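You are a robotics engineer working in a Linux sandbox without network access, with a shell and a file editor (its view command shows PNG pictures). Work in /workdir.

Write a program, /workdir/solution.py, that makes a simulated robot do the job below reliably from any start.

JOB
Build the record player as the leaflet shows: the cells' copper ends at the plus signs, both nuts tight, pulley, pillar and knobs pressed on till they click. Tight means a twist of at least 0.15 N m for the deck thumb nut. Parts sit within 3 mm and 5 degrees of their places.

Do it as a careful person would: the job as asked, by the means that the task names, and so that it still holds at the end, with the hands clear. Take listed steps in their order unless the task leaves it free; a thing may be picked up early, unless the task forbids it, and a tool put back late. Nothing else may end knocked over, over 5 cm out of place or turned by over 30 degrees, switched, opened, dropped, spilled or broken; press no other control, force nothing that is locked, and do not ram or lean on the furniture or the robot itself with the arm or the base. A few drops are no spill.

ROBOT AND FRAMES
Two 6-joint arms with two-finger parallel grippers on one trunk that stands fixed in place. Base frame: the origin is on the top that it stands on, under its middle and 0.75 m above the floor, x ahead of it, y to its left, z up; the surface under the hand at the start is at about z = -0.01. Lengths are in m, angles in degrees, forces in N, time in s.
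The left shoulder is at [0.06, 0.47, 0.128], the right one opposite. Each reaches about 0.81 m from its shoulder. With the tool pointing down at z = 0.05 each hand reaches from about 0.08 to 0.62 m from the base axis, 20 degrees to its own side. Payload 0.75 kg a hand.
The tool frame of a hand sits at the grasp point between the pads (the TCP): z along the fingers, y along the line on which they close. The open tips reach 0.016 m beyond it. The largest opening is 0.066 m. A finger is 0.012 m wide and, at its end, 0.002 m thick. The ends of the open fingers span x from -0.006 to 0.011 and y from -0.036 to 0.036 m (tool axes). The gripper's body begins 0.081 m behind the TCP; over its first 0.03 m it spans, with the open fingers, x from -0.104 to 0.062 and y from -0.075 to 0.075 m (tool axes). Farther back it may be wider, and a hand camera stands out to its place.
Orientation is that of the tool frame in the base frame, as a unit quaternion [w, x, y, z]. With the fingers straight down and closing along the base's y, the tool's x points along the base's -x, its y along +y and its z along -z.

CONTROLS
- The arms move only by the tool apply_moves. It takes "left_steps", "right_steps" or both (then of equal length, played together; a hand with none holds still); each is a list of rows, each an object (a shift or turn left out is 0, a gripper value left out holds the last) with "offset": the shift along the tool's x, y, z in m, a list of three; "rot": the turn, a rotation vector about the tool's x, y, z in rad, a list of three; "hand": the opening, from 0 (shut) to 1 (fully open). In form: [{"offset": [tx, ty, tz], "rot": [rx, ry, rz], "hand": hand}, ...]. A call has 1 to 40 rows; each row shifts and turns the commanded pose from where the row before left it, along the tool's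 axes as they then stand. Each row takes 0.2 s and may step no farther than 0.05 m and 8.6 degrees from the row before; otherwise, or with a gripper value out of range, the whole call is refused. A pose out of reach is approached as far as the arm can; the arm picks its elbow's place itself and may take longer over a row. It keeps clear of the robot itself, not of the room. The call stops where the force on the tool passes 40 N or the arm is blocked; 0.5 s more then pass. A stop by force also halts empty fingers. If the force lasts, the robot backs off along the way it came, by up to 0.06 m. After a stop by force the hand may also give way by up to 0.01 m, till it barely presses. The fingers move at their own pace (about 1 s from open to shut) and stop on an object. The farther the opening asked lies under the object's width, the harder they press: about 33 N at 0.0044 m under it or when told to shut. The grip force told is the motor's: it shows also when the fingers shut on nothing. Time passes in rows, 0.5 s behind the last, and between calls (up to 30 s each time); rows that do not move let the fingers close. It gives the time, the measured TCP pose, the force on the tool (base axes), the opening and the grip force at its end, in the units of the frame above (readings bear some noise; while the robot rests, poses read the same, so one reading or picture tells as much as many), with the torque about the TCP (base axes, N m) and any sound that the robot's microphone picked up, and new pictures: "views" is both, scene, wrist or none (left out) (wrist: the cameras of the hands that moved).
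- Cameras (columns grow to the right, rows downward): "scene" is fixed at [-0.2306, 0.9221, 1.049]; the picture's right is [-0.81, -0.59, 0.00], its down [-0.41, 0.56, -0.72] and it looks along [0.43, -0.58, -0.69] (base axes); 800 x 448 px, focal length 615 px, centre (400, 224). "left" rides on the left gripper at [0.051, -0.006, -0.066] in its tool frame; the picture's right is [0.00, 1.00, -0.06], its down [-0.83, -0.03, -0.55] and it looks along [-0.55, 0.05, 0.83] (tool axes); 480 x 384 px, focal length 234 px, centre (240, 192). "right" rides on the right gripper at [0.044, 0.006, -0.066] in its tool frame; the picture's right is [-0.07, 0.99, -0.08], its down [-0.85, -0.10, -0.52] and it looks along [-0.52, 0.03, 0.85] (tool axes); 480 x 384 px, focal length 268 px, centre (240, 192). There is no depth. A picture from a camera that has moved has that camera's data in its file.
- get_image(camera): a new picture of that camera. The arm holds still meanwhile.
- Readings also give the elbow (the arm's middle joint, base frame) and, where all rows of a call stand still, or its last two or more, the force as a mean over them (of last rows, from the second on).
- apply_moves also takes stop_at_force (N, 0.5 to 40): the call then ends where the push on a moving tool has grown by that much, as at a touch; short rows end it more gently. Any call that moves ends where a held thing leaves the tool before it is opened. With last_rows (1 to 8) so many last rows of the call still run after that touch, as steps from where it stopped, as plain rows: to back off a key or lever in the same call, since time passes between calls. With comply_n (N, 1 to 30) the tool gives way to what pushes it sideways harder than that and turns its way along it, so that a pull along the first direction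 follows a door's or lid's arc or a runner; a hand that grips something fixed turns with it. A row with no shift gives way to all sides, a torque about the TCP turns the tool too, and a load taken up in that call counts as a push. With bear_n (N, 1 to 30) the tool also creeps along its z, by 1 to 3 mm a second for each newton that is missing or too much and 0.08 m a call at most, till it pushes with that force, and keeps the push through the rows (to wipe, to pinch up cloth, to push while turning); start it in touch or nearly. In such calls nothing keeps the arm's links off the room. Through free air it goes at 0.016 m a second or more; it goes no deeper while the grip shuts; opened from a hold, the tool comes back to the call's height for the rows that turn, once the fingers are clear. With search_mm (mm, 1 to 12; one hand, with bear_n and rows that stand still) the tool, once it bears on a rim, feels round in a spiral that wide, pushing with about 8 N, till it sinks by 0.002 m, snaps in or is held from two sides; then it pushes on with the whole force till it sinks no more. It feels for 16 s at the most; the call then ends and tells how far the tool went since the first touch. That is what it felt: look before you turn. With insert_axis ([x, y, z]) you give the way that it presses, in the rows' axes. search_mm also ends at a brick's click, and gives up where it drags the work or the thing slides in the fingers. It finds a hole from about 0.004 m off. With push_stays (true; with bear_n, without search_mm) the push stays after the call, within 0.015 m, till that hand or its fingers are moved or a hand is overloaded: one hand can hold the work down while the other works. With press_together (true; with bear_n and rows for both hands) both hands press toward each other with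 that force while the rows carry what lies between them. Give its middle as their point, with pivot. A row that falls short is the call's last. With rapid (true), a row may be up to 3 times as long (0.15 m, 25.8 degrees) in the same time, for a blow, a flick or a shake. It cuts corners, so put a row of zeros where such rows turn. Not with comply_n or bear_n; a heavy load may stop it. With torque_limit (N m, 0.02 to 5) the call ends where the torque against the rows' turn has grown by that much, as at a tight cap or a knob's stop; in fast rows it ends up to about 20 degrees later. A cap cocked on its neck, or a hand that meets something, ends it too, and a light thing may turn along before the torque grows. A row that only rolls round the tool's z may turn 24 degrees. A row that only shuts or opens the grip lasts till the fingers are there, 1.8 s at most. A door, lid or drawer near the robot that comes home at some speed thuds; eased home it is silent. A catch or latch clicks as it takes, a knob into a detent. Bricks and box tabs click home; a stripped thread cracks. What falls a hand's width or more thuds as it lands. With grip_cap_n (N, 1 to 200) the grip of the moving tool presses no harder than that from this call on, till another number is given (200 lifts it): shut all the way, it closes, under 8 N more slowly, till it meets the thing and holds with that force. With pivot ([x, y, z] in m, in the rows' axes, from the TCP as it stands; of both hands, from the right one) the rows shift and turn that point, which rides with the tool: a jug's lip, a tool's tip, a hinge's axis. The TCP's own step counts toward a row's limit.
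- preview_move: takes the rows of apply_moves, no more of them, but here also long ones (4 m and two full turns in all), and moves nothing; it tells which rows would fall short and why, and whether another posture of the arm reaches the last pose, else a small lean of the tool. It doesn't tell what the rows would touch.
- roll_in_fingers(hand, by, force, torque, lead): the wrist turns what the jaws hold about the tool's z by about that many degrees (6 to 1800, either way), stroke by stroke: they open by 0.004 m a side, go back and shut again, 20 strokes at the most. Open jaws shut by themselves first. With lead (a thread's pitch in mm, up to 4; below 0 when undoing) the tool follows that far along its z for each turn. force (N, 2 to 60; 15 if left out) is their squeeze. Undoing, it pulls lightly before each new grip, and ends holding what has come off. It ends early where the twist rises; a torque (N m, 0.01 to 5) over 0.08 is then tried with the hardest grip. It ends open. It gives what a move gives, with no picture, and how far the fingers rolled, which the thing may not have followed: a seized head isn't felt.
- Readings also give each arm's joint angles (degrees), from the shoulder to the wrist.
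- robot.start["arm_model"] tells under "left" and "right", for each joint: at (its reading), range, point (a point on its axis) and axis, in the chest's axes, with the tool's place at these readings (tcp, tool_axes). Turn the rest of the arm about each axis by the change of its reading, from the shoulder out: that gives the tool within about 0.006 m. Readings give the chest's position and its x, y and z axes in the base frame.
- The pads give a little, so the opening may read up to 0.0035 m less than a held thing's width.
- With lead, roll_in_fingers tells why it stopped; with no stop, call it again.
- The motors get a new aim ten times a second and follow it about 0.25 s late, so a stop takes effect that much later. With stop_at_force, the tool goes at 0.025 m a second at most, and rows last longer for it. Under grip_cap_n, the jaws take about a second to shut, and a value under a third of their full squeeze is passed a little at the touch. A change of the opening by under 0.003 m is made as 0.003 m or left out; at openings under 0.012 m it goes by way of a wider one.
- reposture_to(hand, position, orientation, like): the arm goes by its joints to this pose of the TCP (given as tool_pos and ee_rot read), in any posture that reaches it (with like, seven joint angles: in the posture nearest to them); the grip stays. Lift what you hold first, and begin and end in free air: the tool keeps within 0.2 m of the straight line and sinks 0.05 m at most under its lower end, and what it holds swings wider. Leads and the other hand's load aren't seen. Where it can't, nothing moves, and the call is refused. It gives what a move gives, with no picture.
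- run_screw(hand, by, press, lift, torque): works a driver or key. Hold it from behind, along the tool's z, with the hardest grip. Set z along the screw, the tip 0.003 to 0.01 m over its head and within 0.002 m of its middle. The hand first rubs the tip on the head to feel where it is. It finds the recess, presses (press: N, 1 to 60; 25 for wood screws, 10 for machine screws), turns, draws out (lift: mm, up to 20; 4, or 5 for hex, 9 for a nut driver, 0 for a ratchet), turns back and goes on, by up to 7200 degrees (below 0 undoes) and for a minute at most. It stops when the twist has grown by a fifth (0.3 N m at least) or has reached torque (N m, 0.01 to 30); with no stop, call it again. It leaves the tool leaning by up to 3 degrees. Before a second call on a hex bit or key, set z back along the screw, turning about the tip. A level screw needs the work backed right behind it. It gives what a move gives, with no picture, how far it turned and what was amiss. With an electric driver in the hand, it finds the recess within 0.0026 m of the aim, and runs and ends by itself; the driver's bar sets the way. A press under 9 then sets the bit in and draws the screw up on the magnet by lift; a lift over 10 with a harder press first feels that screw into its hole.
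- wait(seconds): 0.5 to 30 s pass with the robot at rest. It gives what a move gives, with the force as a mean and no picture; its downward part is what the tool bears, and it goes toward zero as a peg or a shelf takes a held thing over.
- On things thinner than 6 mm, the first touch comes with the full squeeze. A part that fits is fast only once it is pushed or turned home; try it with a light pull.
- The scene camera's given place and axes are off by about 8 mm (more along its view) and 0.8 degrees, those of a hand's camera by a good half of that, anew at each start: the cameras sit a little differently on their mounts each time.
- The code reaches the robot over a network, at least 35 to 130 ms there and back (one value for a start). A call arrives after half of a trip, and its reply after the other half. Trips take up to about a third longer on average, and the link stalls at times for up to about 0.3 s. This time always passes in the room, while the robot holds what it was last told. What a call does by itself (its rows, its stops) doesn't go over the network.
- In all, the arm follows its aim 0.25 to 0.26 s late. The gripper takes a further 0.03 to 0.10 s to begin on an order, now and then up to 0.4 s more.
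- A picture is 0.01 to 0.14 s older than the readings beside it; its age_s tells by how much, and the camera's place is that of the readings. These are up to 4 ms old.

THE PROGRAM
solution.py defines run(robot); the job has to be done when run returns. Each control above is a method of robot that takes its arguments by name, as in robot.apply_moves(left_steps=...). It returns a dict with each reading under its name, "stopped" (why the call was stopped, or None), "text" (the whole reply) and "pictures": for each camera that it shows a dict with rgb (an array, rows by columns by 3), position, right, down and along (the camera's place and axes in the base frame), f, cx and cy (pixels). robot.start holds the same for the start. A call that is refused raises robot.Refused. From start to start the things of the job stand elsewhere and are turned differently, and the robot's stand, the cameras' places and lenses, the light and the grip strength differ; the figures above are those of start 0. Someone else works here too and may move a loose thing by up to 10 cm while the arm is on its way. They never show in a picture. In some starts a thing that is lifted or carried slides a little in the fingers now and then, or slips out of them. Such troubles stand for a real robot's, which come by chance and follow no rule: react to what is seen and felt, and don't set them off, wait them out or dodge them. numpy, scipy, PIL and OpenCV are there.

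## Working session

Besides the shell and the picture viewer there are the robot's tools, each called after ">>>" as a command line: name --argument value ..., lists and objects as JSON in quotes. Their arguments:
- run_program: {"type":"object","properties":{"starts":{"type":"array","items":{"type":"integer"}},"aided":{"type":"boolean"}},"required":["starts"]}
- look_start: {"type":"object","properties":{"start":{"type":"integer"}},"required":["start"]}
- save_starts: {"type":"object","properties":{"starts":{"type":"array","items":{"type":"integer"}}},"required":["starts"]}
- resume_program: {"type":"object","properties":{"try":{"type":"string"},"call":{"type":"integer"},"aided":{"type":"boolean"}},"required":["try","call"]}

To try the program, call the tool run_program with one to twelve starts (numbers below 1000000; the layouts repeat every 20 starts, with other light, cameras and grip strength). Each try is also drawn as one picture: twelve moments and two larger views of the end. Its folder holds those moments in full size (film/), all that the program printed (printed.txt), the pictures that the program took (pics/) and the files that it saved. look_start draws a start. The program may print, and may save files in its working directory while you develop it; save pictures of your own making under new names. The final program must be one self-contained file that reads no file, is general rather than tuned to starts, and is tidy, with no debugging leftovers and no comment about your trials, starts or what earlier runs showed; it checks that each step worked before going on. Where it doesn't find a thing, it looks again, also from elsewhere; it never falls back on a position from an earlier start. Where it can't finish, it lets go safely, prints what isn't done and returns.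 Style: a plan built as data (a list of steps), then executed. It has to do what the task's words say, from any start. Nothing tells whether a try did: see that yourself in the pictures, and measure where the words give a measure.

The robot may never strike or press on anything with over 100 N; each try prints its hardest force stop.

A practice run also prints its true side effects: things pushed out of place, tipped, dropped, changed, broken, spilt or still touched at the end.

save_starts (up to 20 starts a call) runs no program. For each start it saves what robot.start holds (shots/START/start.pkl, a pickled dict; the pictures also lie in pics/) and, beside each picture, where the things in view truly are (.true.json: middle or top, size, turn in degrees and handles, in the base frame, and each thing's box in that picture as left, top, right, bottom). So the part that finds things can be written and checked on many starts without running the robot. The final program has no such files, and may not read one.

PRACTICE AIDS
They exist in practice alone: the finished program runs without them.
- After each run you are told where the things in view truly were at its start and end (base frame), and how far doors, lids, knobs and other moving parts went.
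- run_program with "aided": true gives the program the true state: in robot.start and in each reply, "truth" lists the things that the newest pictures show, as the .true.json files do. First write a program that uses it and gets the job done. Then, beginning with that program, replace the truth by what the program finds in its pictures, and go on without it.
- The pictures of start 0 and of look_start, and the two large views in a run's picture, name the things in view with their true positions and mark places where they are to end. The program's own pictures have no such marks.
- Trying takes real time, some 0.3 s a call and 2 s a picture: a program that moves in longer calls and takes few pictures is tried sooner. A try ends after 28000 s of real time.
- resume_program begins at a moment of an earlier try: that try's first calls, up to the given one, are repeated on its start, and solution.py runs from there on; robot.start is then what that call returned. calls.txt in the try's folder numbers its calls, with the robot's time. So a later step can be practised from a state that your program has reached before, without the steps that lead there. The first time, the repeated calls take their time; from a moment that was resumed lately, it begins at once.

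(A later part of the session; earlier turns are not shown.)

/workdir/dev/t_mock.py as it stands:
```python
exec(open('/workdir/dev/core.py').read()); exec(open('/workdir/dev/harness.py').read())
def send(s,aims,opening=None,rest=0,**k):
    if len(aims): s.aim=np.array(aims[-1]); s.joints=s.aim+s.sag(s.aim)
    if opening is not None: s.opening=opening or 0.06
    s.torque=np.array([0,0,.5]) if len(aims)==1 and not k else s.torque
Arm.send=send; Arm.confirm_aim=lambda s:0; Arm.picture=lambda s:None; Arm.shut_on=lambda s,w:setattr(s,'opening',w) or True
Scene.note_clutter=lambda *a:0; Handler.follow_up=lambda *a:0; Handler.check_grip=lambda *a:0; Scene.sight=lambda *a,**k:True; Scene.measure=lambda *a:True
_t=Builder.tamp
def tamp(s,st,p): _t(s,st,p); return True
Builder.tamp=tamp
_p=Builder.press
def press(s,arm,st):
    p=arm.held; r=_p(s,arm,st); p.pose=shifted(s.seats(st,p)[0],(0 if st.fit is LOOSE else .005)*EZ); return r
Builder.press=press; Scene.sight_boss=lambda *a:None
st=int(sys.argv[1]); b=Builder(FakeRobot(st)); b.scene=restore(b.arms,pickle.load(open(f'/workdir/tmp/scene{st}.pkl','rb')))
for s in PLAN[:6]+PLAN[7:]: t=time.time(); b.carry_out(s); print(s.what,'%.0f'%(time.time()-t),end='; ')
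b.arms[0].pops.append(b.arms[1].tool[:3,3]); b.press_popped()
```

```bash
cd /workdir && cat src/50_calibrate.py src/60_plan.py
```

```text
# ---------------------------------------------------------------------------
# Calibration: where the cameras sit, and how far the joints' readings are off
# ---------------------------------------------------------------------------

def finger_edges(opening):
    """The edges of both fingers that their camera sees, in the tool frame."""
    shape = Shape(spacing=1.5)
    for side in (1, -1):
        for start, end, weight in FINGER_LINES:
            ends = (np.array([start, end]) + opening / 2 / MM * EY) * (1, side, 1)
            shape.line(*ends, -side * EY, -side * EY, crease=weight)
    return shape


def calibrate_mount(arm, views):
    """Place the camera against the fingers, which alone stay sharp in the mean of its pictures."""
    mean = View(np.mean([view.rgb for view in views], 0).round(), views[0].focal, views[0].centre + 0.5, arm.mount)
    fingers, trust = finger_edges(views[0].opening), trusting(np.eye(4), 3.5 * MM, 0.45 * DEG)
    shifts = np.multiply(list(itertools.product(range(-3, 4), repeat=3)), (3.5 * MM, 3.5 * MM, 7 * MM))
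    best = max((fit_shape(fingers, [mean], pose(arm.mount[:3, :3] @ shift), trust, (12, 8, 5, 3, 2, 1.5),
                          expected=np.eye(4)) for shift in shifts), key=lambda fit: fit.support)
    if best.support < 0.4:
        raise Trouble(f"the {arm.name} camera does not show the fingers")
    arm.mount = inverse(best.pose) @ arm.mount


def match_features(views):
    """Pairs of picture points that look alike: the two views' numbers and the rays in their cameras' axes."""
    sift, found, pairs, rays = cv2.SIFT_create(900, contrastThreshold=0.015), [], [], []
    for view in views:
        grey = cv2.cvtColor(view.rgb, cv2.COLOR_RGB2GRAY)
        points, looks = sift.detectAndCompute(grey, cv2.erode(view.free, np.ones((9, 9))))
        pixels = np.reshape([point.pt for point in points], (-1, 2)) - 0.25
        looks = np.sqrt(looks / looks.sum(1, keepdims=True)) if points else None
        found.append((view.rays(pixels) @ view.pose[:3, :3], looks))
    for (i, (rays_i, looks_i)), (j, (rays_j, looks_j)) in itertools.combinations(enumerate(found), 2):
        if min(len(rays_i), len(rays_j)) < 8:
            continue
        unlike = 1 - looks_i @ looks_j.T
        own, other = np.arange(len(unlike)), unlike.argmin(1)
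        keep, nearest = unlike.argmin(0)[other] == own, unlike[own, other]
        unlike[own, other] = 1
        keep &= nearest < 0.6 * unlike.min(1)
        if keep.sum() >= 8:
            chosen = np.flatnonzero(keep)[np.argsort(nearest[keep])[:80]]
            pairs += [(i, j)] * len(chosen)
            rays += list(np.stack([rays_i[chosen], rays_j[other[chosen]]], 1))
    return np.array(pairs), np.array(rays)


def crossings(cameras, pairs, rays):
    """For pairs of rays: the angle by which they miss each other, and where they come nearest."""
    first, second = np.einsum("nkij,nkj->kni", cameras[pairs, :3, :3], rays)
    base = cameras[pairs[:, 1], :3, 3] - cameras[pairs[:, 0], :3, 3]
    normal, beside_first, beside_second = np.cross(first, second), np.cross(base, first), np.cross(base, second)
    miss = dot(base, normal) / np.hypot(norm(beside_first), norm(beside_second))
    depth = dot(beside_second, normal) / np.maximum(dot(normal, normal), 1e-12)
    depth = np.where((depth > 0) & (norm(normal) > 0.2), depth, np.nan)
    return miss, cameras[pairs[:, 0], :3, 3] + depth[:, None] * first


def edge_sightings(views, things, reach):
    """The things' edges as found in the views: view, thing, point on it, normal of the plane of sight, weight."""
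    rows = []
    for number, view in enumerate(views):
        for index, thing in enumerate(things):
            others = [other for other in things if other is not thing]
            _, points, normals, weight = visible_outline(view, thing.shape, thing.pose, others, reach)
            if len(points) < 4:
                continue
            pixels = view.project(apply(thing.pose, points))
            offset, clear = find_edges(view, pixels, normals, reach)
            pixels += offset[:, None] * normals
            planes = unit(np.cross(view.rays(pixels), view.rays(pixels + normals[:, ::-1] * (1, -1))))
            rows.append((np.full(len(points), number), np.full(len(points), index), points,
                         planes @ view.pose[:3, :3], weight * clear * 60 / (30 + weight.sum())))
    return [np.concatenate(column) for column in zip(*rows)]


class Calibration:
    """Finds the errors of each arm's joint zeros, stand and wrist at which all pictures agree."""

    def __init__(self, arms, views):
        self.arms = arms
        self.views = [view for arm in arms for view in views if view.arm is arm]
        self.readings = [np.array([view.joints for view in views if view.arm is arm]) for arm in arms]
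        self.prior = np.diag(np.tile(ERROR_SPREAD, 2) ** -2)
        for arm in arms:
            calibrate_mount(arm, [view for view in views if view.arm is arm])
        self.adopt(np.zeros(36))
        self.pairs, self.rays = match_features(self.views)

    def adopt(self, errors):
        self.errors = errors
        self.cameras(errors)
        for view in self.views:
            view.place()

    def cameras(self, errors):
        """Give the arms these errors; returns where that puts the camera of each view."""
        for arm, (zero, stand, wrist) in zip(self.arms, errors[:36].reshape(2, 3, 6)):
            arm.zero_error, arm.stand_error, arm.wrist_error = zero, from_twist(stand), from_twist(wrist)
        return np.concatenate([arm.tool_at(readings) @ arm.mount for arm, readings in zip(self.arms, self.readings)])

    @staticmethod
    def solve(misses, weights, values, prior, widths):
        """Robust least squares; misses beyond each of the widths in turn count less and less."""
        for width in widths:
            miss = misses(values)
            slopes = np.transpose([(misses(values + 1e-6 * step) - miss) / 1e-6 for step in np.eye(len(values))])
            share = 0.2 * weights / (width ** 2 * (1 + (miss / width) ** 2) ** 1.5)
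            values = values - np.linalg.solve(slopes.T @ (slopes * share[:, None]) + prior,
                                              slopes.T @ (share * miss) + prior @ values)
        return values

    def on_features(self):
        self.adopt(self.solve(lambda errors: crossings(self.cameras(errors), self.pairs, self.rays)[0], 1.0,
                              self.errors, self.prior, np.r_[np.geomspace(4, 0.15, 14), 0.15, 0.15] * DEG))

    def on_things(self, things, reach):
        """Refine on the edges of level things, whose poses follow; returns by what share they look too small."""
        number, index, points, planes, weights = edge_sightings(self.views, things, reach)
        level = [pose(thing.pose[:3, 3], turn(heading(thing.pose[:3, 0]) * EZ)) for thing in things]

        def placed(values):
            return np.array([where @ from_twist(twist) for where, twist in zip(level, values[36:-1].reshape(-1, 6))])

        def misses(values):
            cameras, frames = self.cameras(values), placed(values)[index]
            sight = np.einsum("nij,nj->ni", frames[:, :3, :3], points * (1 + values[-1])) + frames[:, :3, 3]
            off_plane = np.einsum("ni,nij,nj->n", unit(sight - cameras[number, :3, 3]), cameras[number, :3, :3], planes)
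            return np.r_[crossings(cameras, self.pairs, self.rays)[0], off_plane]

        values = np.r_[self.errors, np.ravel([to_twist(inverse(a) @ b.pose) for a, b in zip(level, things)]), 0]
        upright = trusting(np.eye(4), 0.1, (0.03 * DEG, 0.03 * DEG, 1))
        values = self.solve(misses, np.r_[np.full(len(self.pairs), 0.5), weights], values,
                            block_diag(self.prior, *[upright] * len(things), 100), np.array([0.1, 0.06]) * reach * DEG)
        self.adopt(values[:36])
        for thing, where in zip(things, placed(values)):
            thing.pose = where
        return values[-1]

    def points(self):
        """Where matching rays meet."""
        miss, points = crossings(self.cameras(self.errors), self.pairs, self.rays)
        return points[(abs(miss) < 0.4 * DEG) & np.isfinite(points[:, 0])]


ERROR_SPREAD = np.r_[np.radians([1.0, 1, 1, 2, 2, 4]), np.repeat([1.5 * MM, 0.2 * DEG, 1.2 * MM, 0.6 * DEG], 3)]
FINGER_LINES = (((-1.48, 0, 15.85), (8.78, 0, 15.85), 1), ((-1.48, 0, 15.85), (-9.6, 0, -35), 1),
                ((8.78, 0.7, 15.85), (17.7, 11.7, -20), 1), ((12.35, 0, 1.5), (17.7, 0, -20), 0.3),
                ((4.72, 0, -5.28), (0.24, 0, -30), 0.5), ((4.72, 0, -5.28), (13.2, 0, -35), 1))
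# ---------------------------------------------------------------------------
# Planning grips, viewpoints and ways
# ---------------------------------------------------------------------------

SLANTS = (-37, -29, -21, -14, -8, -4, 0, 4, 8, 14, 21, 29, 37, 45)
PITCHES = np.radians(np.add.outer((-180, -90, 0, 90), SLANTS)).ravel()
SPINS = np.radians(np.arange(0, 360, 10))
PLAY = 10 * MM          # how much wider than a part the fingers open
HOVER = 25 * MM
REGRIP_COST = 4.0


def hand_spheres(arm, opening):
    """Spheres that cover the hand with a margin: centre in the tool frame, and radius."""
    rows = [(0, 0, -125, 42), (0, 0, -165, 42), (0, 0, -200, 48), (45, 0, -100, 25), (-50, 0, -112, 28)]
    rows += [(x, y, -122, 33) for x in (-65, -86) for y in (-12, 12)]
    rows += [(x, y, -93, 20) for x in (-13, 18) for y in range(-64, 65, 16)]
    rows += [(*apply(arm.mount, -8 * MM * EZ) / MM, 25)]
    for side, back in itertools.product((1, -1), (88, 74, 58, 44, 33, 24, 16, 10, 5, 0.6)):
        radius = min(0.9 + 0.307 * back, 20) / 2
        for x in np.linspace(-1.5 - 0.17 * back + radius, 8.8 + 0.28 * back - radius, 3):
            rows.append((x, side * (opening / 2 / MM + radius), FINGERTIP / MM - back, radius + 0.6 + 0.06 * back))
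    return np.array(rows) * MM


def foot_gap(arm, joints, opening):
    """How far the fingers stay outside the zone round the arm's foot that the robot keeps them out of."""
    tools = arm.chain.tool(joints)
    fingers = np.array([(0, side * (opening / 2 + 4 * MM), -19 * MM) for side in (1, -1)])
    fingers = fingers @ np.swapaxes(tools[..., :3, :3], -1, -2) + tools[..., None, :3, 3]
    beside, above = norm((fingers - arm.chain.shoulder)[..., :2]) - 0.093, fingers[..., 2] - 0.088
    return np.hypot(np.maximum(beside, 0), np.maximum(above, 0)).min(-1) - 0.038


def strain(arm, tools, opening):
    """How awkward each tool pose is for the arm, or how like one that has just failed; infinite out of reach."""
    joints = arm.joints_for(tools)
    gap = foot_gap(arm, joints, opening) / MM
    elbow, twist, bend, roll = np.moveaxis(np.degrees(joints), -1, 0)[2:]
    excess = ((56 - elbow) / 12, (42 - elbow) / 4, (elbow - 140) / 15, abs(twist) / 70, (40 - bend) / 15,
              (abs(roll) - 90) / 90, (18 + 2 * arm.refusals - gap) / 4)
    cost = sum(np.maximum(term, 0) ** 2 for term in excess)
    cost += sum(1.5 * np.exp(-(norm(joints - failed) / (30 * DEG)) ** 2) for failed in arm.setbacks)
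    span, body = ((tools[..., :3, 3] - back * tools[..., :3, 2] - arm.chain.shoulder)[..., :2]
                  for back in (WRIST_TO_TCP, 0.095))
    to_trunk = -arm.chain.shoulder[:2]
    past_trunk = norm(span * np.clip(span @ to_trunk / dot(span, span), 0, 1)[..., None] - to_trunk) > 0.09
    past_shoulder = abs(norm(body) - 0.128 * np.exp(1j * np.maximum(144 - abs(roll), 0) * DEG)) > 0.082
    return np.where(arm.reaches(tools) & past_trunk & past_shoulder & (gap > -8), cost, np.inf)


def grips_on(part):
    """Tool poses in the part's frame, by hold, pitch about the closing line and spin about the hold's axis."""
    grips = np.zeros((len(part.kind.holds), len(PITCHES), len(SPINS), 4, 4)) + np.eye(4)
    slant = abs(wrap(4 * PITCHES)) / 4
    for tools, hold in zip(grips, part.kind.holds):
        tools[..., :3, :3] = swing(EZ, hold.axis) @ leaning(SPINS, PITCHES[:, None])
        bites = (hold.bite * part.shape.unit - PAD_HALF * np.sin(slant)) / np.cos(slant)
        tools[..., :3, 3] = (np.multiply(hold.middle, part.shape.unit) - PAD_MIDDLE * tools[..., :3, 0]
                             - (FINGERTIP - bites)[:, None, None] * tools[..., :3, 2])
    return grips


def tool_costs(scene, arm, tools, opening, things, leave, easy_lean=25 * DEG):
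    """The cost of each tool pose among these things; the arm must also reach it shifted by `leave`."""
    lean, roll = angle(tools[..., :3, 2], -EZ), np.arcsin(np.clip(tools[..., 2, 1], -1, 1))
    costs = (strain(arm, tools, opening) + strain(arm, tools + pose(leave) - np.eye(4), opening)) / 2
    costs += np.where(lean < 58 * DEG, (lean / easy_lean) ** 2 + (roll / (15 * DEG)) ** 2, np.inf)
    possible, spheres = np.isfinite(costs), hand_spheres(arm, opening)
    gaps = scene.clearance(tools[possible], spheres, things)
    tight = np.maximum(1 - gaps / (0.6 * MM + 0.5 * spheres[:, 3]), 0).max(1)
    costs[possible] += np.where((gaps > -1.2 * MM - 0.2 * spheres[:, 3]).all(1), 3 * tight ** 3, np.inf)
    return costs


def grip_costs(scene, arm, part, where, leave=0.02 * EZ, easy_lean=25 * DEG):
    """The cost of each grip on the part at this pose."""
    things = scene.all_but(part) + [Thing(part.kind, part.shape, where)]
    tools = where @ grips_on(part)
    costs = np.full(tools.shape[:3], np.inf)
    for rank, hold in enumerate(part.kind.holds):
        spins = hold.one_way * abs(np.cos(SPINS)) < (0.1 if hold.spare else 0.8)
        costs[rank][:, spins] = (
            tool_costs(scene, arm, tools[rank][:, spins], hold.width * scene.unit + PLAY, things, leave, easy_lean)
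            + 30 * hold.one_way * np.cos(SPINS[spins]) ** 2 + 3 * rank + 5 * hold.spare)
    return costs


def cheapest(costs, complaint):
    if not np.isfinite(np.min(costs)):
        raise Trouble(complaint)
    return np.unravel_index(np.argmin(costs), np.shape(costs))


def cheapest_grip(arms, part, costs):
    """The arm, the hold and the grip that cost least."""
    index = cheapest(costs, f"no hand can take the {part.kind.name} as needed")
    return arms[index[0]], part.kind.holds[index[1]], grips_on(part)[index[1:]]


def free_places(scene, part, count=3):
    """Bare, level places ahead of the trunk where the part may be set down."""
    radius = norm(part.shape.edges[:, :3] - part.shape.middle).max()
    ground = scene.ground(GRID)
    points, size = GRID + ground[..., None] * EZ, 2 * int((0.8 * radius + 6 * MM) / GRID_STEP) + 1
    room = np.min([thing.distance(points + 0.03 * EZ) for thing in scene.fixtures + scene.all_but(part)], 0)
    uneven = ndimage.maximum_filter(ground, size) - ndimage.minimum_filter(ground, size)
    cost = (norm(GRID - (0.26, 0, 0)) / 0.15 + 4 * ndimage.maximum_filter(scene.clutter, size) + uneven / (2 * MM)
            + ndimage.maximum_filter(np.maximum(0.029 - room, 0), size + 4) / (4 * MM))
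    inside_case = abs(ground - scene.case.pose[2, 3] - FLOOR * scene.unit) < 1e-6
    return [points[cell] for cell in peaks(np.exp(-cost) * ~inside_case * (GRID[..., 0] > 0.15), 0.06, count)]


def resting_poses(scene, part):
    """Poses in which the part may wait for a new grip."""
    poses = []
    for place, tilt in itertools.product(free_places(scene, part), part.kind.rests):
        for yaw in SPINS[:1] if part.kind.is_round and not tilt else SPINS[::4]:
            rotation = about(2, yaw) @ about(1, tilt * DEG)
            poses.append(resting(part.shape, rotation, place - rotation @ part.shape.middle * (1, 1, 0)))
    return poses


def is_askew(part, where):
    """Whether a part at this pose is too slanted to go straight to its seat."""
    return part.kind not in (CELL, DECK, PLATTER) and abs(wrap(4 * angle(where[:3, 2], EZ))) / 4 > 7 * DEG


def route(scene, arms, part, seat_costs):
    """The next leg of the part's cheapest way to its seat: arm, hold, grip and the pose to rest at (None for the seat).

    `seat_costs` holds the cost of each grip at the seat, for each arm.
    """
    def any_spin(costs):
        all_round = np.array([part.kind.is_round and not hold.one_way for hold in part.kind.holds])
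        return np.where(all_round[:, None, None], costs.min(-1, keepdims=True), costs)

    here = np.array([grip_costs(scene, arm, part, part.pose) for arm in arms])
    options = [(here + any_spin(seat_costs) + 20 * is_askew(part, part.pose), None)]
    if part.kind.rests and options[0][0].min() > REGRIP_COST + 1:
        poses = resting_poses(scene, part)
        regrips = REGRIP_COST * np.array([1 + is_askew(part, where) for where in poses])
        there = any_spin(np.array([[grip_costs(scene, arm, part, where) for arm in arms] for where in poses]))
        flat = there.reshape(len(poses), -1)
        onward = (flat + any_spin(seat_costs).ravel()).min(1) + regrips
        onward = np.minimum(onward, [((flat + costs).min(1) + onward).min() for costs in flat] + regrips)
        options += [(here + costs + rest, where) for costs, rest, where in zip(there, onward, poses)]
    costs, where = min(options, key=lambda option: option[0].min())
    return *cheapest_grip(arms, part, costs), where


def viewpoints(scene, arm, points, standoff, count):
    """Tool poses whose camera sees the points from different sides."""
    point = points.mean(0)
    rotations = leaning(SPINS[::2], np.radians([-30, -15, 0, 15, 30, 45])[:, None]).reshape(-1, 3, 3)
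    tools = np.array([pose(point - rotation @ (PAD_MIDDLE, 0, standoff), rotation) for rotation in rotations])
    eyes = (tools @ arm.mount)[:, :3, 3]
    cost = strain(arm, tools, FULL_OPENING) + (angle(tools[:, :3, 2], -EZ) / (40 * DEG)) ** 2
    cost[scene.clearance(tools, hand_spheres(arm, FULL_OPENING), scene.parts).min(1) < 8 * MM] = np.inf
    cost += [5 * scene.case.hides([point], eye)[0] for eye in eyes]
    cost -= [8 * scene.outlooks[arm].shows(apply(inverse(tool), points)).mean() for tool in tools]
    chosen, joints = [], arm.joints
    while len(chosen) < count and np.isfinite(cost).any():
        best = np.argmin(cost + 0.25 * abs(arm.joints_for(tools) - joints)[:, 5])
        chosen.append((cost[best], tools[best]))
        cost = cost + 4 * np.exp(-(angle(eyes - point, eyes[best] - point) / (28 * DEG)) ** 2)
        joints = arm.joints_for(tools[best])
    return chosen


def nearest_reach(arm, tool, reach=LONGEST_REACH):
    """Joint angles for the tool pose, drawn in toward the shoulder as far as the reach needs."""
    wrist = apply(tool, -WRIST_TO_TCP * EZ) - arm.chain.shoulder
    excess = norm(wrist[:2]) - np.sqrt(max(reach ** 2 - wrist[2] ** 2, 0.2 ** 2))
    return np.clip(arm.joints_for(shifted(tool, -max(excess, 0) * unit(wrist * (1, 1, 0)))), JOINT_LOW, JOINT_HIGH)


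def climb(arm, joints, height, reach):
    """Stations from these joint angles up to a height, away from the arm's foot, and there drawn in to a reach."""
    tool = arm.tool_at(joints)
    rise, outward = max(height - tool[2, 3], 0), unit((tool[:3, 3] - arm.chain.shoulder) * (1, 1, 0))
    crowded = max(0.025 - foot_gap(arm, joints, FULL_OPENING), 0)
    tools = [shifted(tool, step * EZ + np.clip(step - 0.015, 0, crowded) * outward)
             for step in np.linspace(0, rise, 2 + int(rise / 0.015))]
    return [nearest_reach(arm, tool) for tool in tools] + [nearest_reach(arm, tools[-1], reach)]


def way_to(scene, arm, goal):
    """Stations that take the hand and its load up, across and down to these joint angles."""
    spheres = hand_spheres(arm, FULL_OPENING)
    if arm.held:
        points = apply(arm.grip, arm.held.shape.edges[::4, :3])
        spheres = np.vstack([spheres, np.c_[points, np.zeros(len(points))]])
    lowest, options = min(arm.tool[2, 3], arm.tool_at(goal)[2, 3]), []
    for rise, reach in itertools.product((0, 0.025, 0.05, 0.075, 0.1, 0.13, 0.17), (LONGEST_REACH, 0.52, 0.44)):
        up, down = climb(arm, arm.joints, lowest + rise, reach), climb(arm, goal, lowest + rise, reach)[::-1]
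        across = up[-2:] + down[:2]
        path = np.vstack([np.linspace(a, b, n) for a, b, n in zip(across, across[1:], (6, 40, 6))])
        gap = min(scene.clearance(arm.tool_at(path), spheres, scene.all_but(arm.held)).min(),
                  foot_gap(arm, path, FULL_OPENING).min())
        options.append((gap - 0.02 * rise, up + down))
        if gap > 18 * MM:
            break
    gap, stations = max(options, key=lambda option: option[0])
    if gap < -4 * MM:
        raise Trouble(f"the {arm.name} hand has no free way")
    return stations
```

```bash
cd /workdir && ls && wc -l src/*.py && time python3 dev/t_mock.py 4 2>&1 | tail -20
```

```text
body.py
dev
full.py
pics
runs
shots
solution.py
src
start0
tmp
xlib.py
    94 src/00_head.py
   186 src/10_shape.py
   179 src/20_kit.py
   148 src/30_vision.py
   350 src/40_arm.py
   152 src/50_calibrate.py
   244 src/55_find.py
   234 src/58_scene.py
   207 src/60_plan.py
   197 src/70_handle.py
   389 src/80_steps.py
  2380 total
speaker in its ring 1; motor in its ring 1; first cell, copper end at the plus sign 1; second cell, copper end at the plus sign 1; deck over the studs 1; first nut tight 2; pillar pressed in 1; pulley pressed on 1; first knob pressed on 1; second knob pressed on 2; idler on its pin 1; platter on its boss 1; tone arm on the pillar and in its rest 1; counterweight on the tone arm 1; 
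real	0m17.098s
user	0m16.993s
sys	0m0.244s
```

```bash
cd /workdir && cat dev/build.sh && cat src/00_head.py src/10_shape.py src/20_kit.py
```

```text
cd /workdir; python3 - "$@" <<'PY'
import glob,sys
open('solution.py','w').write('\n\n\n'.join(open(f).read().strip('\n') for f in sorted(glob.glob('src/*.py'))+sys.argv[1:])+'\n')
PY
"""Build the record player kit with two soft arms and their hand cameras."""
import copy
import itertools
from contextlib import suppress
from dataclasses import dataclass
from functools import lru_cache

import cv2
import numpy as np
from scipy import ndimage
from scipy.linalg import block_diag
from scipy.spatial.transform import Rotation

MM = 0.001
DEG = np.pi / 180
EX, EY, EZ = np.eye(3)
HANDS = ("left", "right")


# ---------------------------------------------------------------------------
# Poses (4 x 4 matrices) and twists (shift, then rotation vector)
# ---------------------------------------------------------------------------

def dot(a, b):
    return np.einsum("...i,...i->...", a, b)


def norm(v):
    return np.sqrt(dot(v, v))


def unit(v):
    v = np.asarray(v, float)
    return v / np.maximum(norm(v), 1e-12)[..., None]


def angle(a, b):
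    return np.arccos(np.clip(dot(unit(a), unit(b)), -1, 1))


def wrap(a):
    return (a + np.pi) % (2 * np.pi) - np.pi


def heading(v):
    return np.arctan2(v[1], v[0])


def turn(rotvec):
    return cv2.Rodrigues(np.array(rotvec, float))[0]


def rotvec(rotation):
    return Rotation.from_matrix(rotation).as_rotvec()


def swing(a, b):
    """The smallest rotation that takes direction a to direction b."""
    axis = np.cross(a, b)
    if norm(axis) < 1e-9:
        axis = np.cross(a, EX if abs(unit(a)[0]) < 0.9 else EY)
    return turn(unit(axis) * angle(a, b))


def pose(place=(0, 0, 0), rotation=None):
    out = np.eye(4)
    out[:3, 3] = place
    if rotation is not None:
        out[:3, :3] = rotation
    return out


def inverse(frame):
    return pose(-frame[:3, 3] @ frame[:3, :3], frame[:3, :3].T)


def apply(frame, points):
    return np.asarray(points) @ frame[:3, :3].T + frame[:3, 3]


def shifted(frame, shift):
    return pose(frame[:3, 3] + shift, frame[:3, :3])


def turned(frame, rotation, about):
    return pose(about + rotation @ (frame[:3, 3] - about), rotation @ frame[:3, :3])


def from_twist(twist):
    return pose(twist[:3], turn(twist[3:6]))


def to_twist(frame):
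    return np.r_[frame[:3, 3], rotvec(frame[:3, :3])]
# ---------------------------------------------------------------------------
# Shapes: turned and box-like pieces, given in millimetres
# ---------------------------------------------------------------------------

SQUARE = ((1, 1), (-1, 1), (-1, -1), (1, -1))


def crease_weight(paint, other):
    return 1.0 if paint != other else 0.0 if paint == "black" else 0.4


class Shape:
    """A rigid body as edges (for fitting), skin points (for colour) and solids (for hiding and clearance)."""

    def __init__(self, scale=1.0, spacing=2.0):
        self.unit = scale * MM
        self.spacing = spacing
        self.edges = np.zeros((0, 17))   # point, tangent, both faces' normals and widths, rounding, weights
        self.limbs = np.zeros((0, 9))    # point on the axis, axis, radius, slope, side
        self.skin = np.zeros((0, 7))     # point, normal, paint
        self.solids = []                 # centre, axes, half sizes, round

    @property
    def middle(self):
        return (self.skin[:, :3].min(0) + self.skin[:, :3].max(0)) / 2

    def _edge(self, points, tangent, first, second, widths=(99, 99), rounding=0.0, rim=1.0, crease=1.0):
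        """An edge weighs `rim` where only one of its faces is seen and `crease` where both are."""
        style = np.r_[np.r_[widths, rounding] * self.unit, rim, crease]
        columns = [np.broadcast_to(c, points.shape) for c in (points * self.unit, tangent, first, second)]
        self.edges = np.vstack([self.edges, np.hstack(columns + [np.tile(style, (len(points), 1))])])

    def _skin(self, points, normal, paint):
        if paint:
            rows = np.c_[points * self.unit, np.broadcast_to(normal, points.shape),
                         np.full(len(points), list(PAINTS).index(paint))]
            self.skin = np.vstack([self.skin, rows])

    def _steps(self, length, least=1, coarser=1.0):
        count = max(least, int(length / (self.spacing * coarser) + 0.43))
        return (np.arange(count) + 0.5) / count

    def _spokes(self, radius, axis, least=12, coarser=1.0):
        around = 2 * np.pi * self._steps(2 * np.pi * radius, least, coarser)
        return np.c_[np.cos(around), np.sin(around), 0 * around] @ swing(EZ, axis).T

    def solid(self, centre, half, axes=np.eye(3), is_round=False):
        self.solids.append((np.array(centre) * self.unit, axes, np.array(half) * self.unit, is_round))
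        return self

    def line(self, start, end, first=EZ, second=EZ, **style):
        start, end = np.array(start, float), np.array(end, float)
        points = start + np.outer(self._steps(norm(end - start), 2), end - start)
        self._edge(points, unit(end - start), first, second, **style)
        return self

    def polygon(self, corners, **style):
        for start, end in zip(corners, np.roll(corners, -1, axis=0)):
            self.line(start, end, **style)
        return self

    def circle(self, centre, radius, normal=EZ, least=20, **style):
        spokes = self._spokes(radius, normal, least)
        self._edge(centre + radius * spokes, np.cross(normal, spokes), normal, normal, **style)
        return self

    def patch(self, centre, half, paint, coarser=2.0):
        grid = itertools.product(*((2 * self._steps(2 * h, 1, coarser) - 1) * h for h in half), [0])
        self._skin(np.array(list(grid)) + centre, EZ, paint)
        return self

    def lathe(self, profile, at=(0, 0, 0), axis=EZ, rounding=0.0, filled=True):
        """A turned piece. Profile rows are radius, height and the next face's paint; the body is on their left."""
        at, axis = np.array(at, float), np.array(axis, float)
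        corners = np.array([row[:2] for row in profile], float)
        runs = np.diff(corners, axis=0)
        normals = unit(np.c_[runs[:, 1], -runs[:, 0]])
        for i, ((radius, height), before, after) in enumerate(zip(corners[1:-1], normals, normals[1:])):
            spokes = self._spokes(radius, axis)
            bend = before[0] * after[1] - before[1] * after[0]
            self._edge(at + radius * spokes + height * axis, np.cross(axis, spokes),
                       before[0] * spokes + before[1] * axis, after[0] * spokes + after[1] * axis,
                       widths=norm(runs[i:i + 2]) * (1 if bend else 3),
                       rounding=rounding * (bend > 0.9 and before[0] + after[0] > 0),
                       rim=float(bend > 0.01), crease=crease_weight(profile[i][2], profile[i + 1][2]))
        for start, run, normal, row in zip(corners, runs, normals, profile):
            for radius, height in start + np.outer(self._steps(norm(run), 0, 2.0), run):
                spokes = self._spokes(radius, axis, 3, 2.0)
                self._skin(at + radius * spokes + height * axis, normal[0] * spokes + normal[1] * axis, row[2])
            if run[1] < 1.2 or normal[0] < 0.3:
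                continue
            for (radius, height), side in itertools.product(start + np.outer(self._steps(run[1]), run), (1, -1)):
                limb = np.r_[(at + height * axis) * self.unit, axis, radius * self.unit, run[0] / run[1], side]
                self.limbs = np.vstack([self.limbs, limb])
            slices = 1 + int(abs(run[0]) / 3) if filled else 0
            for radius, height in start + np.outer((np.arange(slices) + 0.5) / max(slices, 1), run):
                radius -= abs(run[0]) / slices / 2
                self.solid(at + height * axis, (radius, radius, run[1] / slices / 2), swing(EZ, axis), True)
        return self

    def block(self, low, high, paint=None, rounding=0.0, filled=True):
        low, high = np.array(low, float), np.array(high, float)
        centre, half, axes = (low + high) / 2, abs(high - low) / 2, np.eye(3)
        for i, a, b in itertools.product(range(3), (1, -1), (1, -1)):
            first, second = a * axes[i - 1], b * axes[i - 2]
            middle = centre + (first + second) * half
            self.line(middle - axes[i] * half, middle + axes[i] * half, first, second, rounding=rounding,
                      widths=(2 * half[i - 2], 2 * half[i - 1]), crease=crease_weight(paint, paint))
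        for i, side in itertools.product(range(3), (1, -1)):
            ticks = [[side] if j == i else 2 * self._steps(2 * half[j], 1, 2.0) - 1 for j in range(3)]
            self._skin(centre + np.array(list(itertools.product(*ticks))) * half, side * axes[i], paint)
        return self.solid(centre, half) if filled else self

    def tray(self, centre, half, wall, low, floor, high, paint):
        """Four upright walls round an open rectangle."""
        (x, y), (a, b) = centre, half
        inner = np.array([(x + i * (a - wall), y + j * (b - wall), 0) for i, j in SQUARE])
        outer = np.array([(x + i * a, y + j * b, 0) for i, j in SQUARE])
        style = dict(widths=(wall, high - low), crease=crease_weight(paint, paint))
        self.polygon(inner + floor * EZ)
        for i, out in enumerate((EX, EY, -EX, -EY)):
            self.line(*outer[[i - 1, i]] + high * EZ, EZ, out, **style)
            self.line(*inner[[i - 1, i]] + high * EZ, EZ, -out, **style)
            self.line(*outer[[i - 1, i]] + low * EZ, -EZ, out, rim=0.5)
            self.line(outer[i] + low * EZ, outer[i] + high * EZ, out, np.cross(EZ, out), crease=0.0)
        for side in (1, -1):
            for middle, size in (((x + side * (a - wall / 2), y), (wall / 2, b)),
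                                 ((x, y + side * (b - wall / 2)), (a, wall / 2))):
                self.solid((*middle, (low + high) / 2), (*size, (high - low) / 2))
                self.patch((*middle, high), size, paint)
        return self

    def outline(self, eye, resolution):
        """Points, their shifts by rounding, tangents and weights of the edges as seen from the eye.

        Edges that face away weigh nothing, nor do creases within `resolution` (an angle) of the next edge.
        """
        point, tangent, first, second = (self.edges[:, i:i + 3] for i in (0, 3, 6, 9))
        rounding, as_rim, as_crease = self.edges[:, 14:].T
        ray = unit(eye - point)
        facing = np.c_[dot(first, ray), dot(second, ray)]
        crease = facing.min(1) > 0
        rim = (facing.max(1) > 0.05) & ~crease
        out = unit(np.cross(tangent, ray))
        out = np.where(crease[:, None], unit(first + second), out * np.sign(dot(out, first + second))[:, None])
        inset = rounding[:, None] * (out - first - second)
        apart = (facing * self.edges[:, 12:14]).min(1) > resolution * norm(eye - point)
        weight = rim * as_rim + apart * as_crease * np.where(rounding > 0, 0.6, 1.0)
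        centre, axis = self.limbs[:, :3], self.limbs[:, 3:6]
        radius, slope, side = self.limbs[:, 6:].T
        height = dot(eye - centre, axis)
        across = eye - centre - height[:, None] * axis
        cosine = (radius + slope * height) / np.maximum(norm(across), 1e-9)
        sine = side * np.sqrt(np.clip(1 - cosine ** 2, 0, 1))
        spoke = np.clip(cosine, -1, 1)[:, None] * unit(across) + sine[:, None] * np.cross(axis, unit(across))
        limb_weight = (abs(cosine) < 0.95) * norm(across) / norm(eye - centre)
        return (np.vstack([point, centre + radius[:, None] * spoke]), np.vstack([inset, 0 * spoke]),
                np.vstack([tangent, unit(axis + slope[:, None] * spoke)]), np.r_[weight, limb_weight])

    def hides(self, points, eye):
        """Which of the points lie behind this body, seen from the eye (all in its own frame)."""
        if not self.solids:
            return np.zeros(len(points), bool)
        centre, axes, half, is_round = (np.array(column) for column in zip(*self.solids))
        start = (points - centre[:, None]) @ axes
        ray = (eye - centre[:, None]) @ axes - start + 1e-12
        half = half[:, None] - 0.35 * MM
        a, b = (-half - start) / ray, (half - start) / ray
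        enter, leave = np.maximum(np.minimum(a, b).max(-1), 0), np.minimum(np.maximum(a, b).min(-1), 1)
        start, ray = start[..., :2], ray[..., :2]
        nearest = np.clip(-dot(start, ray) / dot(ray, ray), enter, leave)
        beside = is_round[:, None] & (norm(start + nearest[..., None] * ray) > half[..., 0])
        return ((enter < leave) & ~beside).any(0)

    def distance(self, points):
        """Signed distance from points in this body's frame to its solids; far ones get a lower bound."""
        radius = max(norm(centre) + norm(half) for centre, _, half, _ in self.solids)
        distance = norm(points) - radius
        near = distance < 0.06
        nearest, points = np.inf, points[near]
        for centre, axes, half, is_round in self.solids:
            local = abs((points - centre) @ axes)
            gap = np.c_[norm(local[:, :2]), local[:, 2]] - half[1:] if is_round else local - half
            nearest = np.minimum(nearest, norm(np.maximum(gap, 0)) + np.minimum(gap.max(-1), 0))
        distance[near] = nearest
        return distance
# ---------------------------------------------------------------------------
# The kit at its nominal size (mm); the deck's axes are the case's when it is on
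# ---------------------------------------------------------------------------

# Colours against the board's grey: log red/green, log blue/green and log brightness; means, then spreads.
PAINTS = {
    "grey": ((0.0, 0.0, 0.0), (0.05, 0.05, 0.25)),
    "cream": ((0.06, -0.15, 0.55), (0.05, 0.06, 0.2)),
    "wood": ((0.43, -0.42, -0.1), (0.08, 0.12, 0.3)),
    "pine": ((0.29, -0.47, -0.3), (0.08, 0.1, 0.4)),
    "black": ((0.05, -0.06, -1.0), (0.06, 0.09, 0.4)),
    "dark": ((0.03, -0.03, -0.75), (0.05, 0.06, 0.3)),
    "steel": ((0.05, -0.06, 0.2), (0.06, 0.08, 0.45)),
    "brass": ((0.27, -0.85, -0.3), (0.08, 0.22, 0.35)),
    "copper": ((0.58, -0.62, -0.5), (0.12, 0.2, 0.35)),
    "brown": ((0.28, -0.18, -0.65), (0.09, 0.1, 0.35)),
    "red": ((0.82, -0.07, -0.35), (0.24, 0.13, 0.35)),
    "teal": ((-0.53, -0.02, -0.25), (0.14, 0.08, 0.35)),
    "blue": ((-0.11, 0.28, -1.0), (0.1, 0.14, 0.45)),
}

FLOOR, RIM, DECK_TOP, DECK_THICKNESS = 10, 45, 50.4, 4
BOARD_HALF, BOARD_THICKNESS = (430, 180), 12
STUDS = ((122, -82), (-122, 82))
HOLDERS = ((-60, 36), (-60, -36))
KNOB_SHAFTS = ((36, -80), (76, -80))
MOTOR_AXIS, SPEAKER_AXIS = (61.5, 65.8), (70, -20)
PILLAR_AXIS, IDLER_AXIS, PLATTER_AXIS = (108, 55), (37.5, 65.8), (-35, 5)
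ARM_REST, TUBE_HEIGHT, BOSS_TOP = (108, -12.2), 9, 43.7


def build_board(shape):
    shape.spacing = 15
    return shape.block((*np.negative(BOARD_HALF), -BOARD_THICKNESS), (*BOARD_HALF, 0), "grey")


def build_case(shape):
    shape.spacing = 5
    shape.tray((0, 0), (140, 100), 8, 3.6, FLOOR, RIM, "wood").solid((0, 0, FLOOR / 2), (132, 92, FLOOR / 2))
    shape.spacing = 3
    for x, y in HOLDERS:
        shape.tray((x, y), (29.6, 16.9), 3.4, FLOOR, FLOOR, 20.3, "black")
        for sign, paint in ((42, "red"), (-42, "black")):
            shape.polygon([(x + sign + 9 * i, y + 9 * j, FLOOR) for i, j in SQUARE])
            for i, j in SQUARE:
                shape.patch((x + sign + 5.5 * i, y + 5.5 * j, FLOOR), (2, 2), paint, 0.6)
    for x, y in STUDS:
        shape.block((x - 10, y - 10, FLOOR), (x + 10, y + 10, RIM), "pine")
        shape.lathe([(3, RIM, "steel"), (3, 63, "steel"), (0, 63, None)], (x, y, 0), rounding=1)
    for axis, outer, inner, top in ((MOTOR_AXIS, 18.3, 15.5, 18), (SPEAKER_AXIS, 17.6, 14.2, 16)):
        shape.lathe([(outer + 5, FLOOR, None), (outer, FLOOR, "black"), (outer, top, "black"), (inner, top, "black"),
                     (inner, FLOOR, None), (0, FLOOR, None)], (*axis, 0), filled=False)
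    return shape


def build_deck(shape):
    shape.spacing = 6
    shape.block((-140, -100, -DECK_THICKNESS), (140, 100, 0), "cream")
    shape.spacing = 2
    for axis, radius in ((STUDS[0], 3.3), (STUDS[1], 3.3), (MOTOR_AXIS, 6.4), (PILLAR_AXIS, 4.9)):
        shape.circle((*axis, 0), radius)
    for hole in np.array(list(itertools.product(range(-4, 5), repeat=2))):
        if hole @ hole < 18:
            shape.circle((*(SPEAKER_AXIS + 5.21 * hole), 0), 1.2, least=4, widths=(5.2, 5.2), crease=0.4)
    shape.lathe([(15, 0, None), (11.8, 0, "steel"), (11.8, 14.4, "steel"), (10.3, 15.9, "steel"), (0, 15.9, None)],
                (*PLATTER_AXIS, 0)).circle((*PLATTER_AXIS, 15.9), 10.3)
    for axis, collar, top in ((IDLER_AXIS, 4.8, 14.4), (KNOB_SHAFTS[0], 2.9, 11.8), (KNOB_SHAFTS[1], 2.9, 11.8)):
        shape.lathe([(9, 0, None), (5.9, 0, "steel"), (5.9, collar, "steel"), (2.9, collar, "steel"),
                     (2.9, top, "steel"), (0, top, None)], (*axis, 0), rounding=0.5)
    x, y = ARM_REST
    shape.block((x - 7.5, y - 3.55, 0), (x + 7.5, y + 3.55, 20.8), "black")
    for side in (1, -1):
        shape.block((x + 4.5 * side, y - 3.55, 20.8), (x + 7.5 * side, y + 3.55, 29), "black")
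    return shape


def build_tone_arm(shape):
    shape.lathe([(0, 0, "steel"), (9, 0, "steel"), (9, 18, "steel"), (0, 18, None)], rounding=0.5)
    shape.lathe([(3, -91, "steel"), (3, -8.5, None)], (0, 0, TUBE_HEIGHT), EY)
    shape.lathe([(4, 8.5, "steel"), (4, 16, "steel"), (2.9, 16, "steel"), (2.9, 34.4, "steel"), (0, 34.4, None)],
                (0, 0, TUBE_HEIGHT), EY, rounding=0.4)
    return shape.block((-7.5, -113.6, 1), (7.5, -91, 13.3), "red", rounding=0.6)


def turned_from(*profile, rounding=0.6):
    return lambda shape: shape.lathe(profile, rounding=rounding)


def ring(radius, height, bore, paint):
    return turned_from((0, 0, None), (bore, 0, paint), (radius, 0, paint), (radius, height, paint),
                       (bore, height, None), (0, height, None))


@dataclass(frozen=True)
class Hold:
    """A portion of a part that the fingers can take across its axis."""
    middle: tuple
    width: float
    bite: float                 # how far the fingertips reach beyond the middle
    axis: tuple = (0, 0, 1)
    one_way: bool = False       # the fingers close along the portion's x only
    spare: bool = False         # good only for taking the part out of a tight spot


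def around_or_by_ends(low, high, width, bite):
    middle = (0, 0, (low + high) / 2)
    return (Hold(middle, width, bite), Hold(middle, high - low, 4, (1, 0, 0), one_way=True, spare=True),
            Hold(middle, width, bite - 4, spare=True))


@dataclass(frozen=True)
class Kind:
    name: str
    build: object
    holds: tuple = ()
    paint: str = None           # the colour that gives it away
    mark: tuple = None          # the middle and the radius of that colour
    tilts: tuple = (0,)         # the ways it may lie: turns about its y axis, in degrees
    rests: tuple = (0,)         # the tilts at which it may be set down
    nods: tuple = ()            # more ways it may lie: turns about its x axis
    is_round: bool = True       # the same all round its z axis
    two_way: bool = False       # the same upside down
    rim: tuple = None           # the radius and the height of a circle that shows from above
    kilos: float = 0.0


BOARD = Kind("board", build_board)
CASE = Kind("case", build_case)
DECK = Kind("deck", build_deck, (Hold((*PLATTER_AXIS, 8), 23.4, 5.3, one_way=True),), rests=(), is_round=False,
            kilos=0.2)
SPEAKER = Kind(
    "speaker",
    turned_from((0, 0, "steel"), (14, 0, "steel"), (14, 17, "steel"), (26, 17, "steel"), (26, 27, "steel"),
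                (23, 27, "dark"), (23, 28, "dark"), (0, 28, None), rounding=1.0),
    (Hold((0, 0, 22), 52, 8),), "dark", (0, 0, 24, 20), (0, 25, 57, 180), (0, 57), rim=(25, 27), kilos=0.06)
MOTOR = Kind(
    "motor",
    turned_from((0, 0, "steel"), (14.8, 0, "steel"), (14.8, 11.2, "blue"), (14.8, 21, "steel"), (14.8, 30, "steel"),
                (5, 30, "steel"), (5, 44, "steel"), (2, 44, "steel"), (2, 53, "steel"), (0, 53, None), rounding=1.0),
    (Hold((0, 0, 21), 30, 7), Hold((0, 0, 21), 30, 3, spare=True)), "blue", (0, 0, 16, 24), (0, 25, 90), (0, 90),
    rim=(15, 30), kilos=0.06)
CELL = Kind(
    "cell",
    turned_from((0, -25, "teal"), (12.8, -25, "teal"), (12.8, 9.2, "copper"), (12.8, 24, "copper"), (0, 24, None),
                rounding=1.2),
    around_or_by_ends(-25, 25, 26, 6), "teal", (0, 0, -8, 14), (70, 90, 110, 0, 180), (90,), kilos=0.06)
NUT = Kind("nut", ring(12.1, 12, 2.8, "brass"), around_or_by_ends(0, 12, 25, 3.5), "brass", (0, 0, 7, 12),
           (0, 28, 55, 90), (0, 25), two_way=True, rim=(12, 11))
PULLEY = Kind("pulley", ring(6.9, 12, 1.9, "brass"), around_or_by_ends(0, 12, 14, 3.5), "brass", (0, 0, 7, 7),
              (0, 40, 90), (0, 20, 90), two_way=True)
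WEIGHT = Kind("counterweight", ring(8.85, 13.8, 3.05, "brass"), around_or_by_ends(0, 13.8, 18, 3.0), "brass",
              (0, 0, 7, 9), (0, 67, 90), (0, 90), two_way=True)
KNOB = Kind(
    "knob",
    turned_from((0, 0, None), (3, 0, "brown"), (10.8, 0, "brown"), (10.8, 16, "brown"), (0, 16, None), rounding=1.6),
    (*around_or_by_ends(0, 16, 22, 5.5), Hold((0, 0, 8), 22, -3, spare=True)), "brown", (0, 0, 9, 11),
    (0, 28, 55, 90, 180), (0, 90), rim=(10.5, 15))
IDLER = Kind(
    "idler",
    turned_from((0, 0, "red"), (15.9, 0, "red"), (15.9, 9, "red"), (11.2, 9, "steel"), (11.2, 9.8, "steel"),
                (2.7, 9.8, None), (0, 9.8, None), rounding=0.5),
    (Hold((0, 0, 5), 32, 2.5),), "red", (0, 0, 7, 20), (0, 25, 90, 180), (0, 90))
PILLAR = Kind(
    "pillar",
    turned_from((0, 0, "steel"), (4.3, 0, "steel"), (4.3, 10, "dark"), (10.9, 10, "dark"), (10.9, 26, "dark"),
                (2.8, 26, "steel"), (2.8, 40, "steel"), (0, 40, None)),
    (Hold((0, 0, 18), 22, 5.3), Hold((0, 0, 18), 22, 2.2, spare=True)), "dark", (0, 0, 18, 11), (0, 75, 90, 105), (90,))
PLATTER = Kind(
    "platter",
    turned_from((0, 0, "steel"), (77.9, 0, "steel"), (77.9, 8.5, "steel"), (73.8, 8.5, "dark"), (73.8, 10, "dark"),
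                (18.6, 10, "steel"), (18.6, 22, "steel"), (2.5, 22, "steel"), (2.5, 25, "steel"), (0, 25, None),
                rounding=1.2),
    (Hold((0, 0, 16), 38, 3.4),), "dark", (0, 0, 10, 75), (0, 8), rim=(76, 9), kilos=0.25)
TONE_ARM = Kind("tone arm", build_tone_arm,
                (Hold((0, 0, 9), 18, 6, one_way=True), Hold((0, -35, TUBE_HEIGHT), 6, 4, (0, 1, 0), spare=True)),
                "red", (0, -102, 8, 10), (0, 90, -90), (0, 25, -25, 90), (-8, -4, 4, 8), is_round=False)
STAND = Kind("pillar's stand", lambda shape: shape.block((-12, -12, 0), (12, 12, 12), "cream").circle((0, 0, 12), 5.5),
             (), "cream", (0, 0, 9, 13), is_round=False)
KINDS = (SPEAKER, MOTOR, CELL, NUT, PULLEY, WEIGHT, KNOB, IDLER, PILLAR, PLATTER, TONE_ARM, STAND)
```

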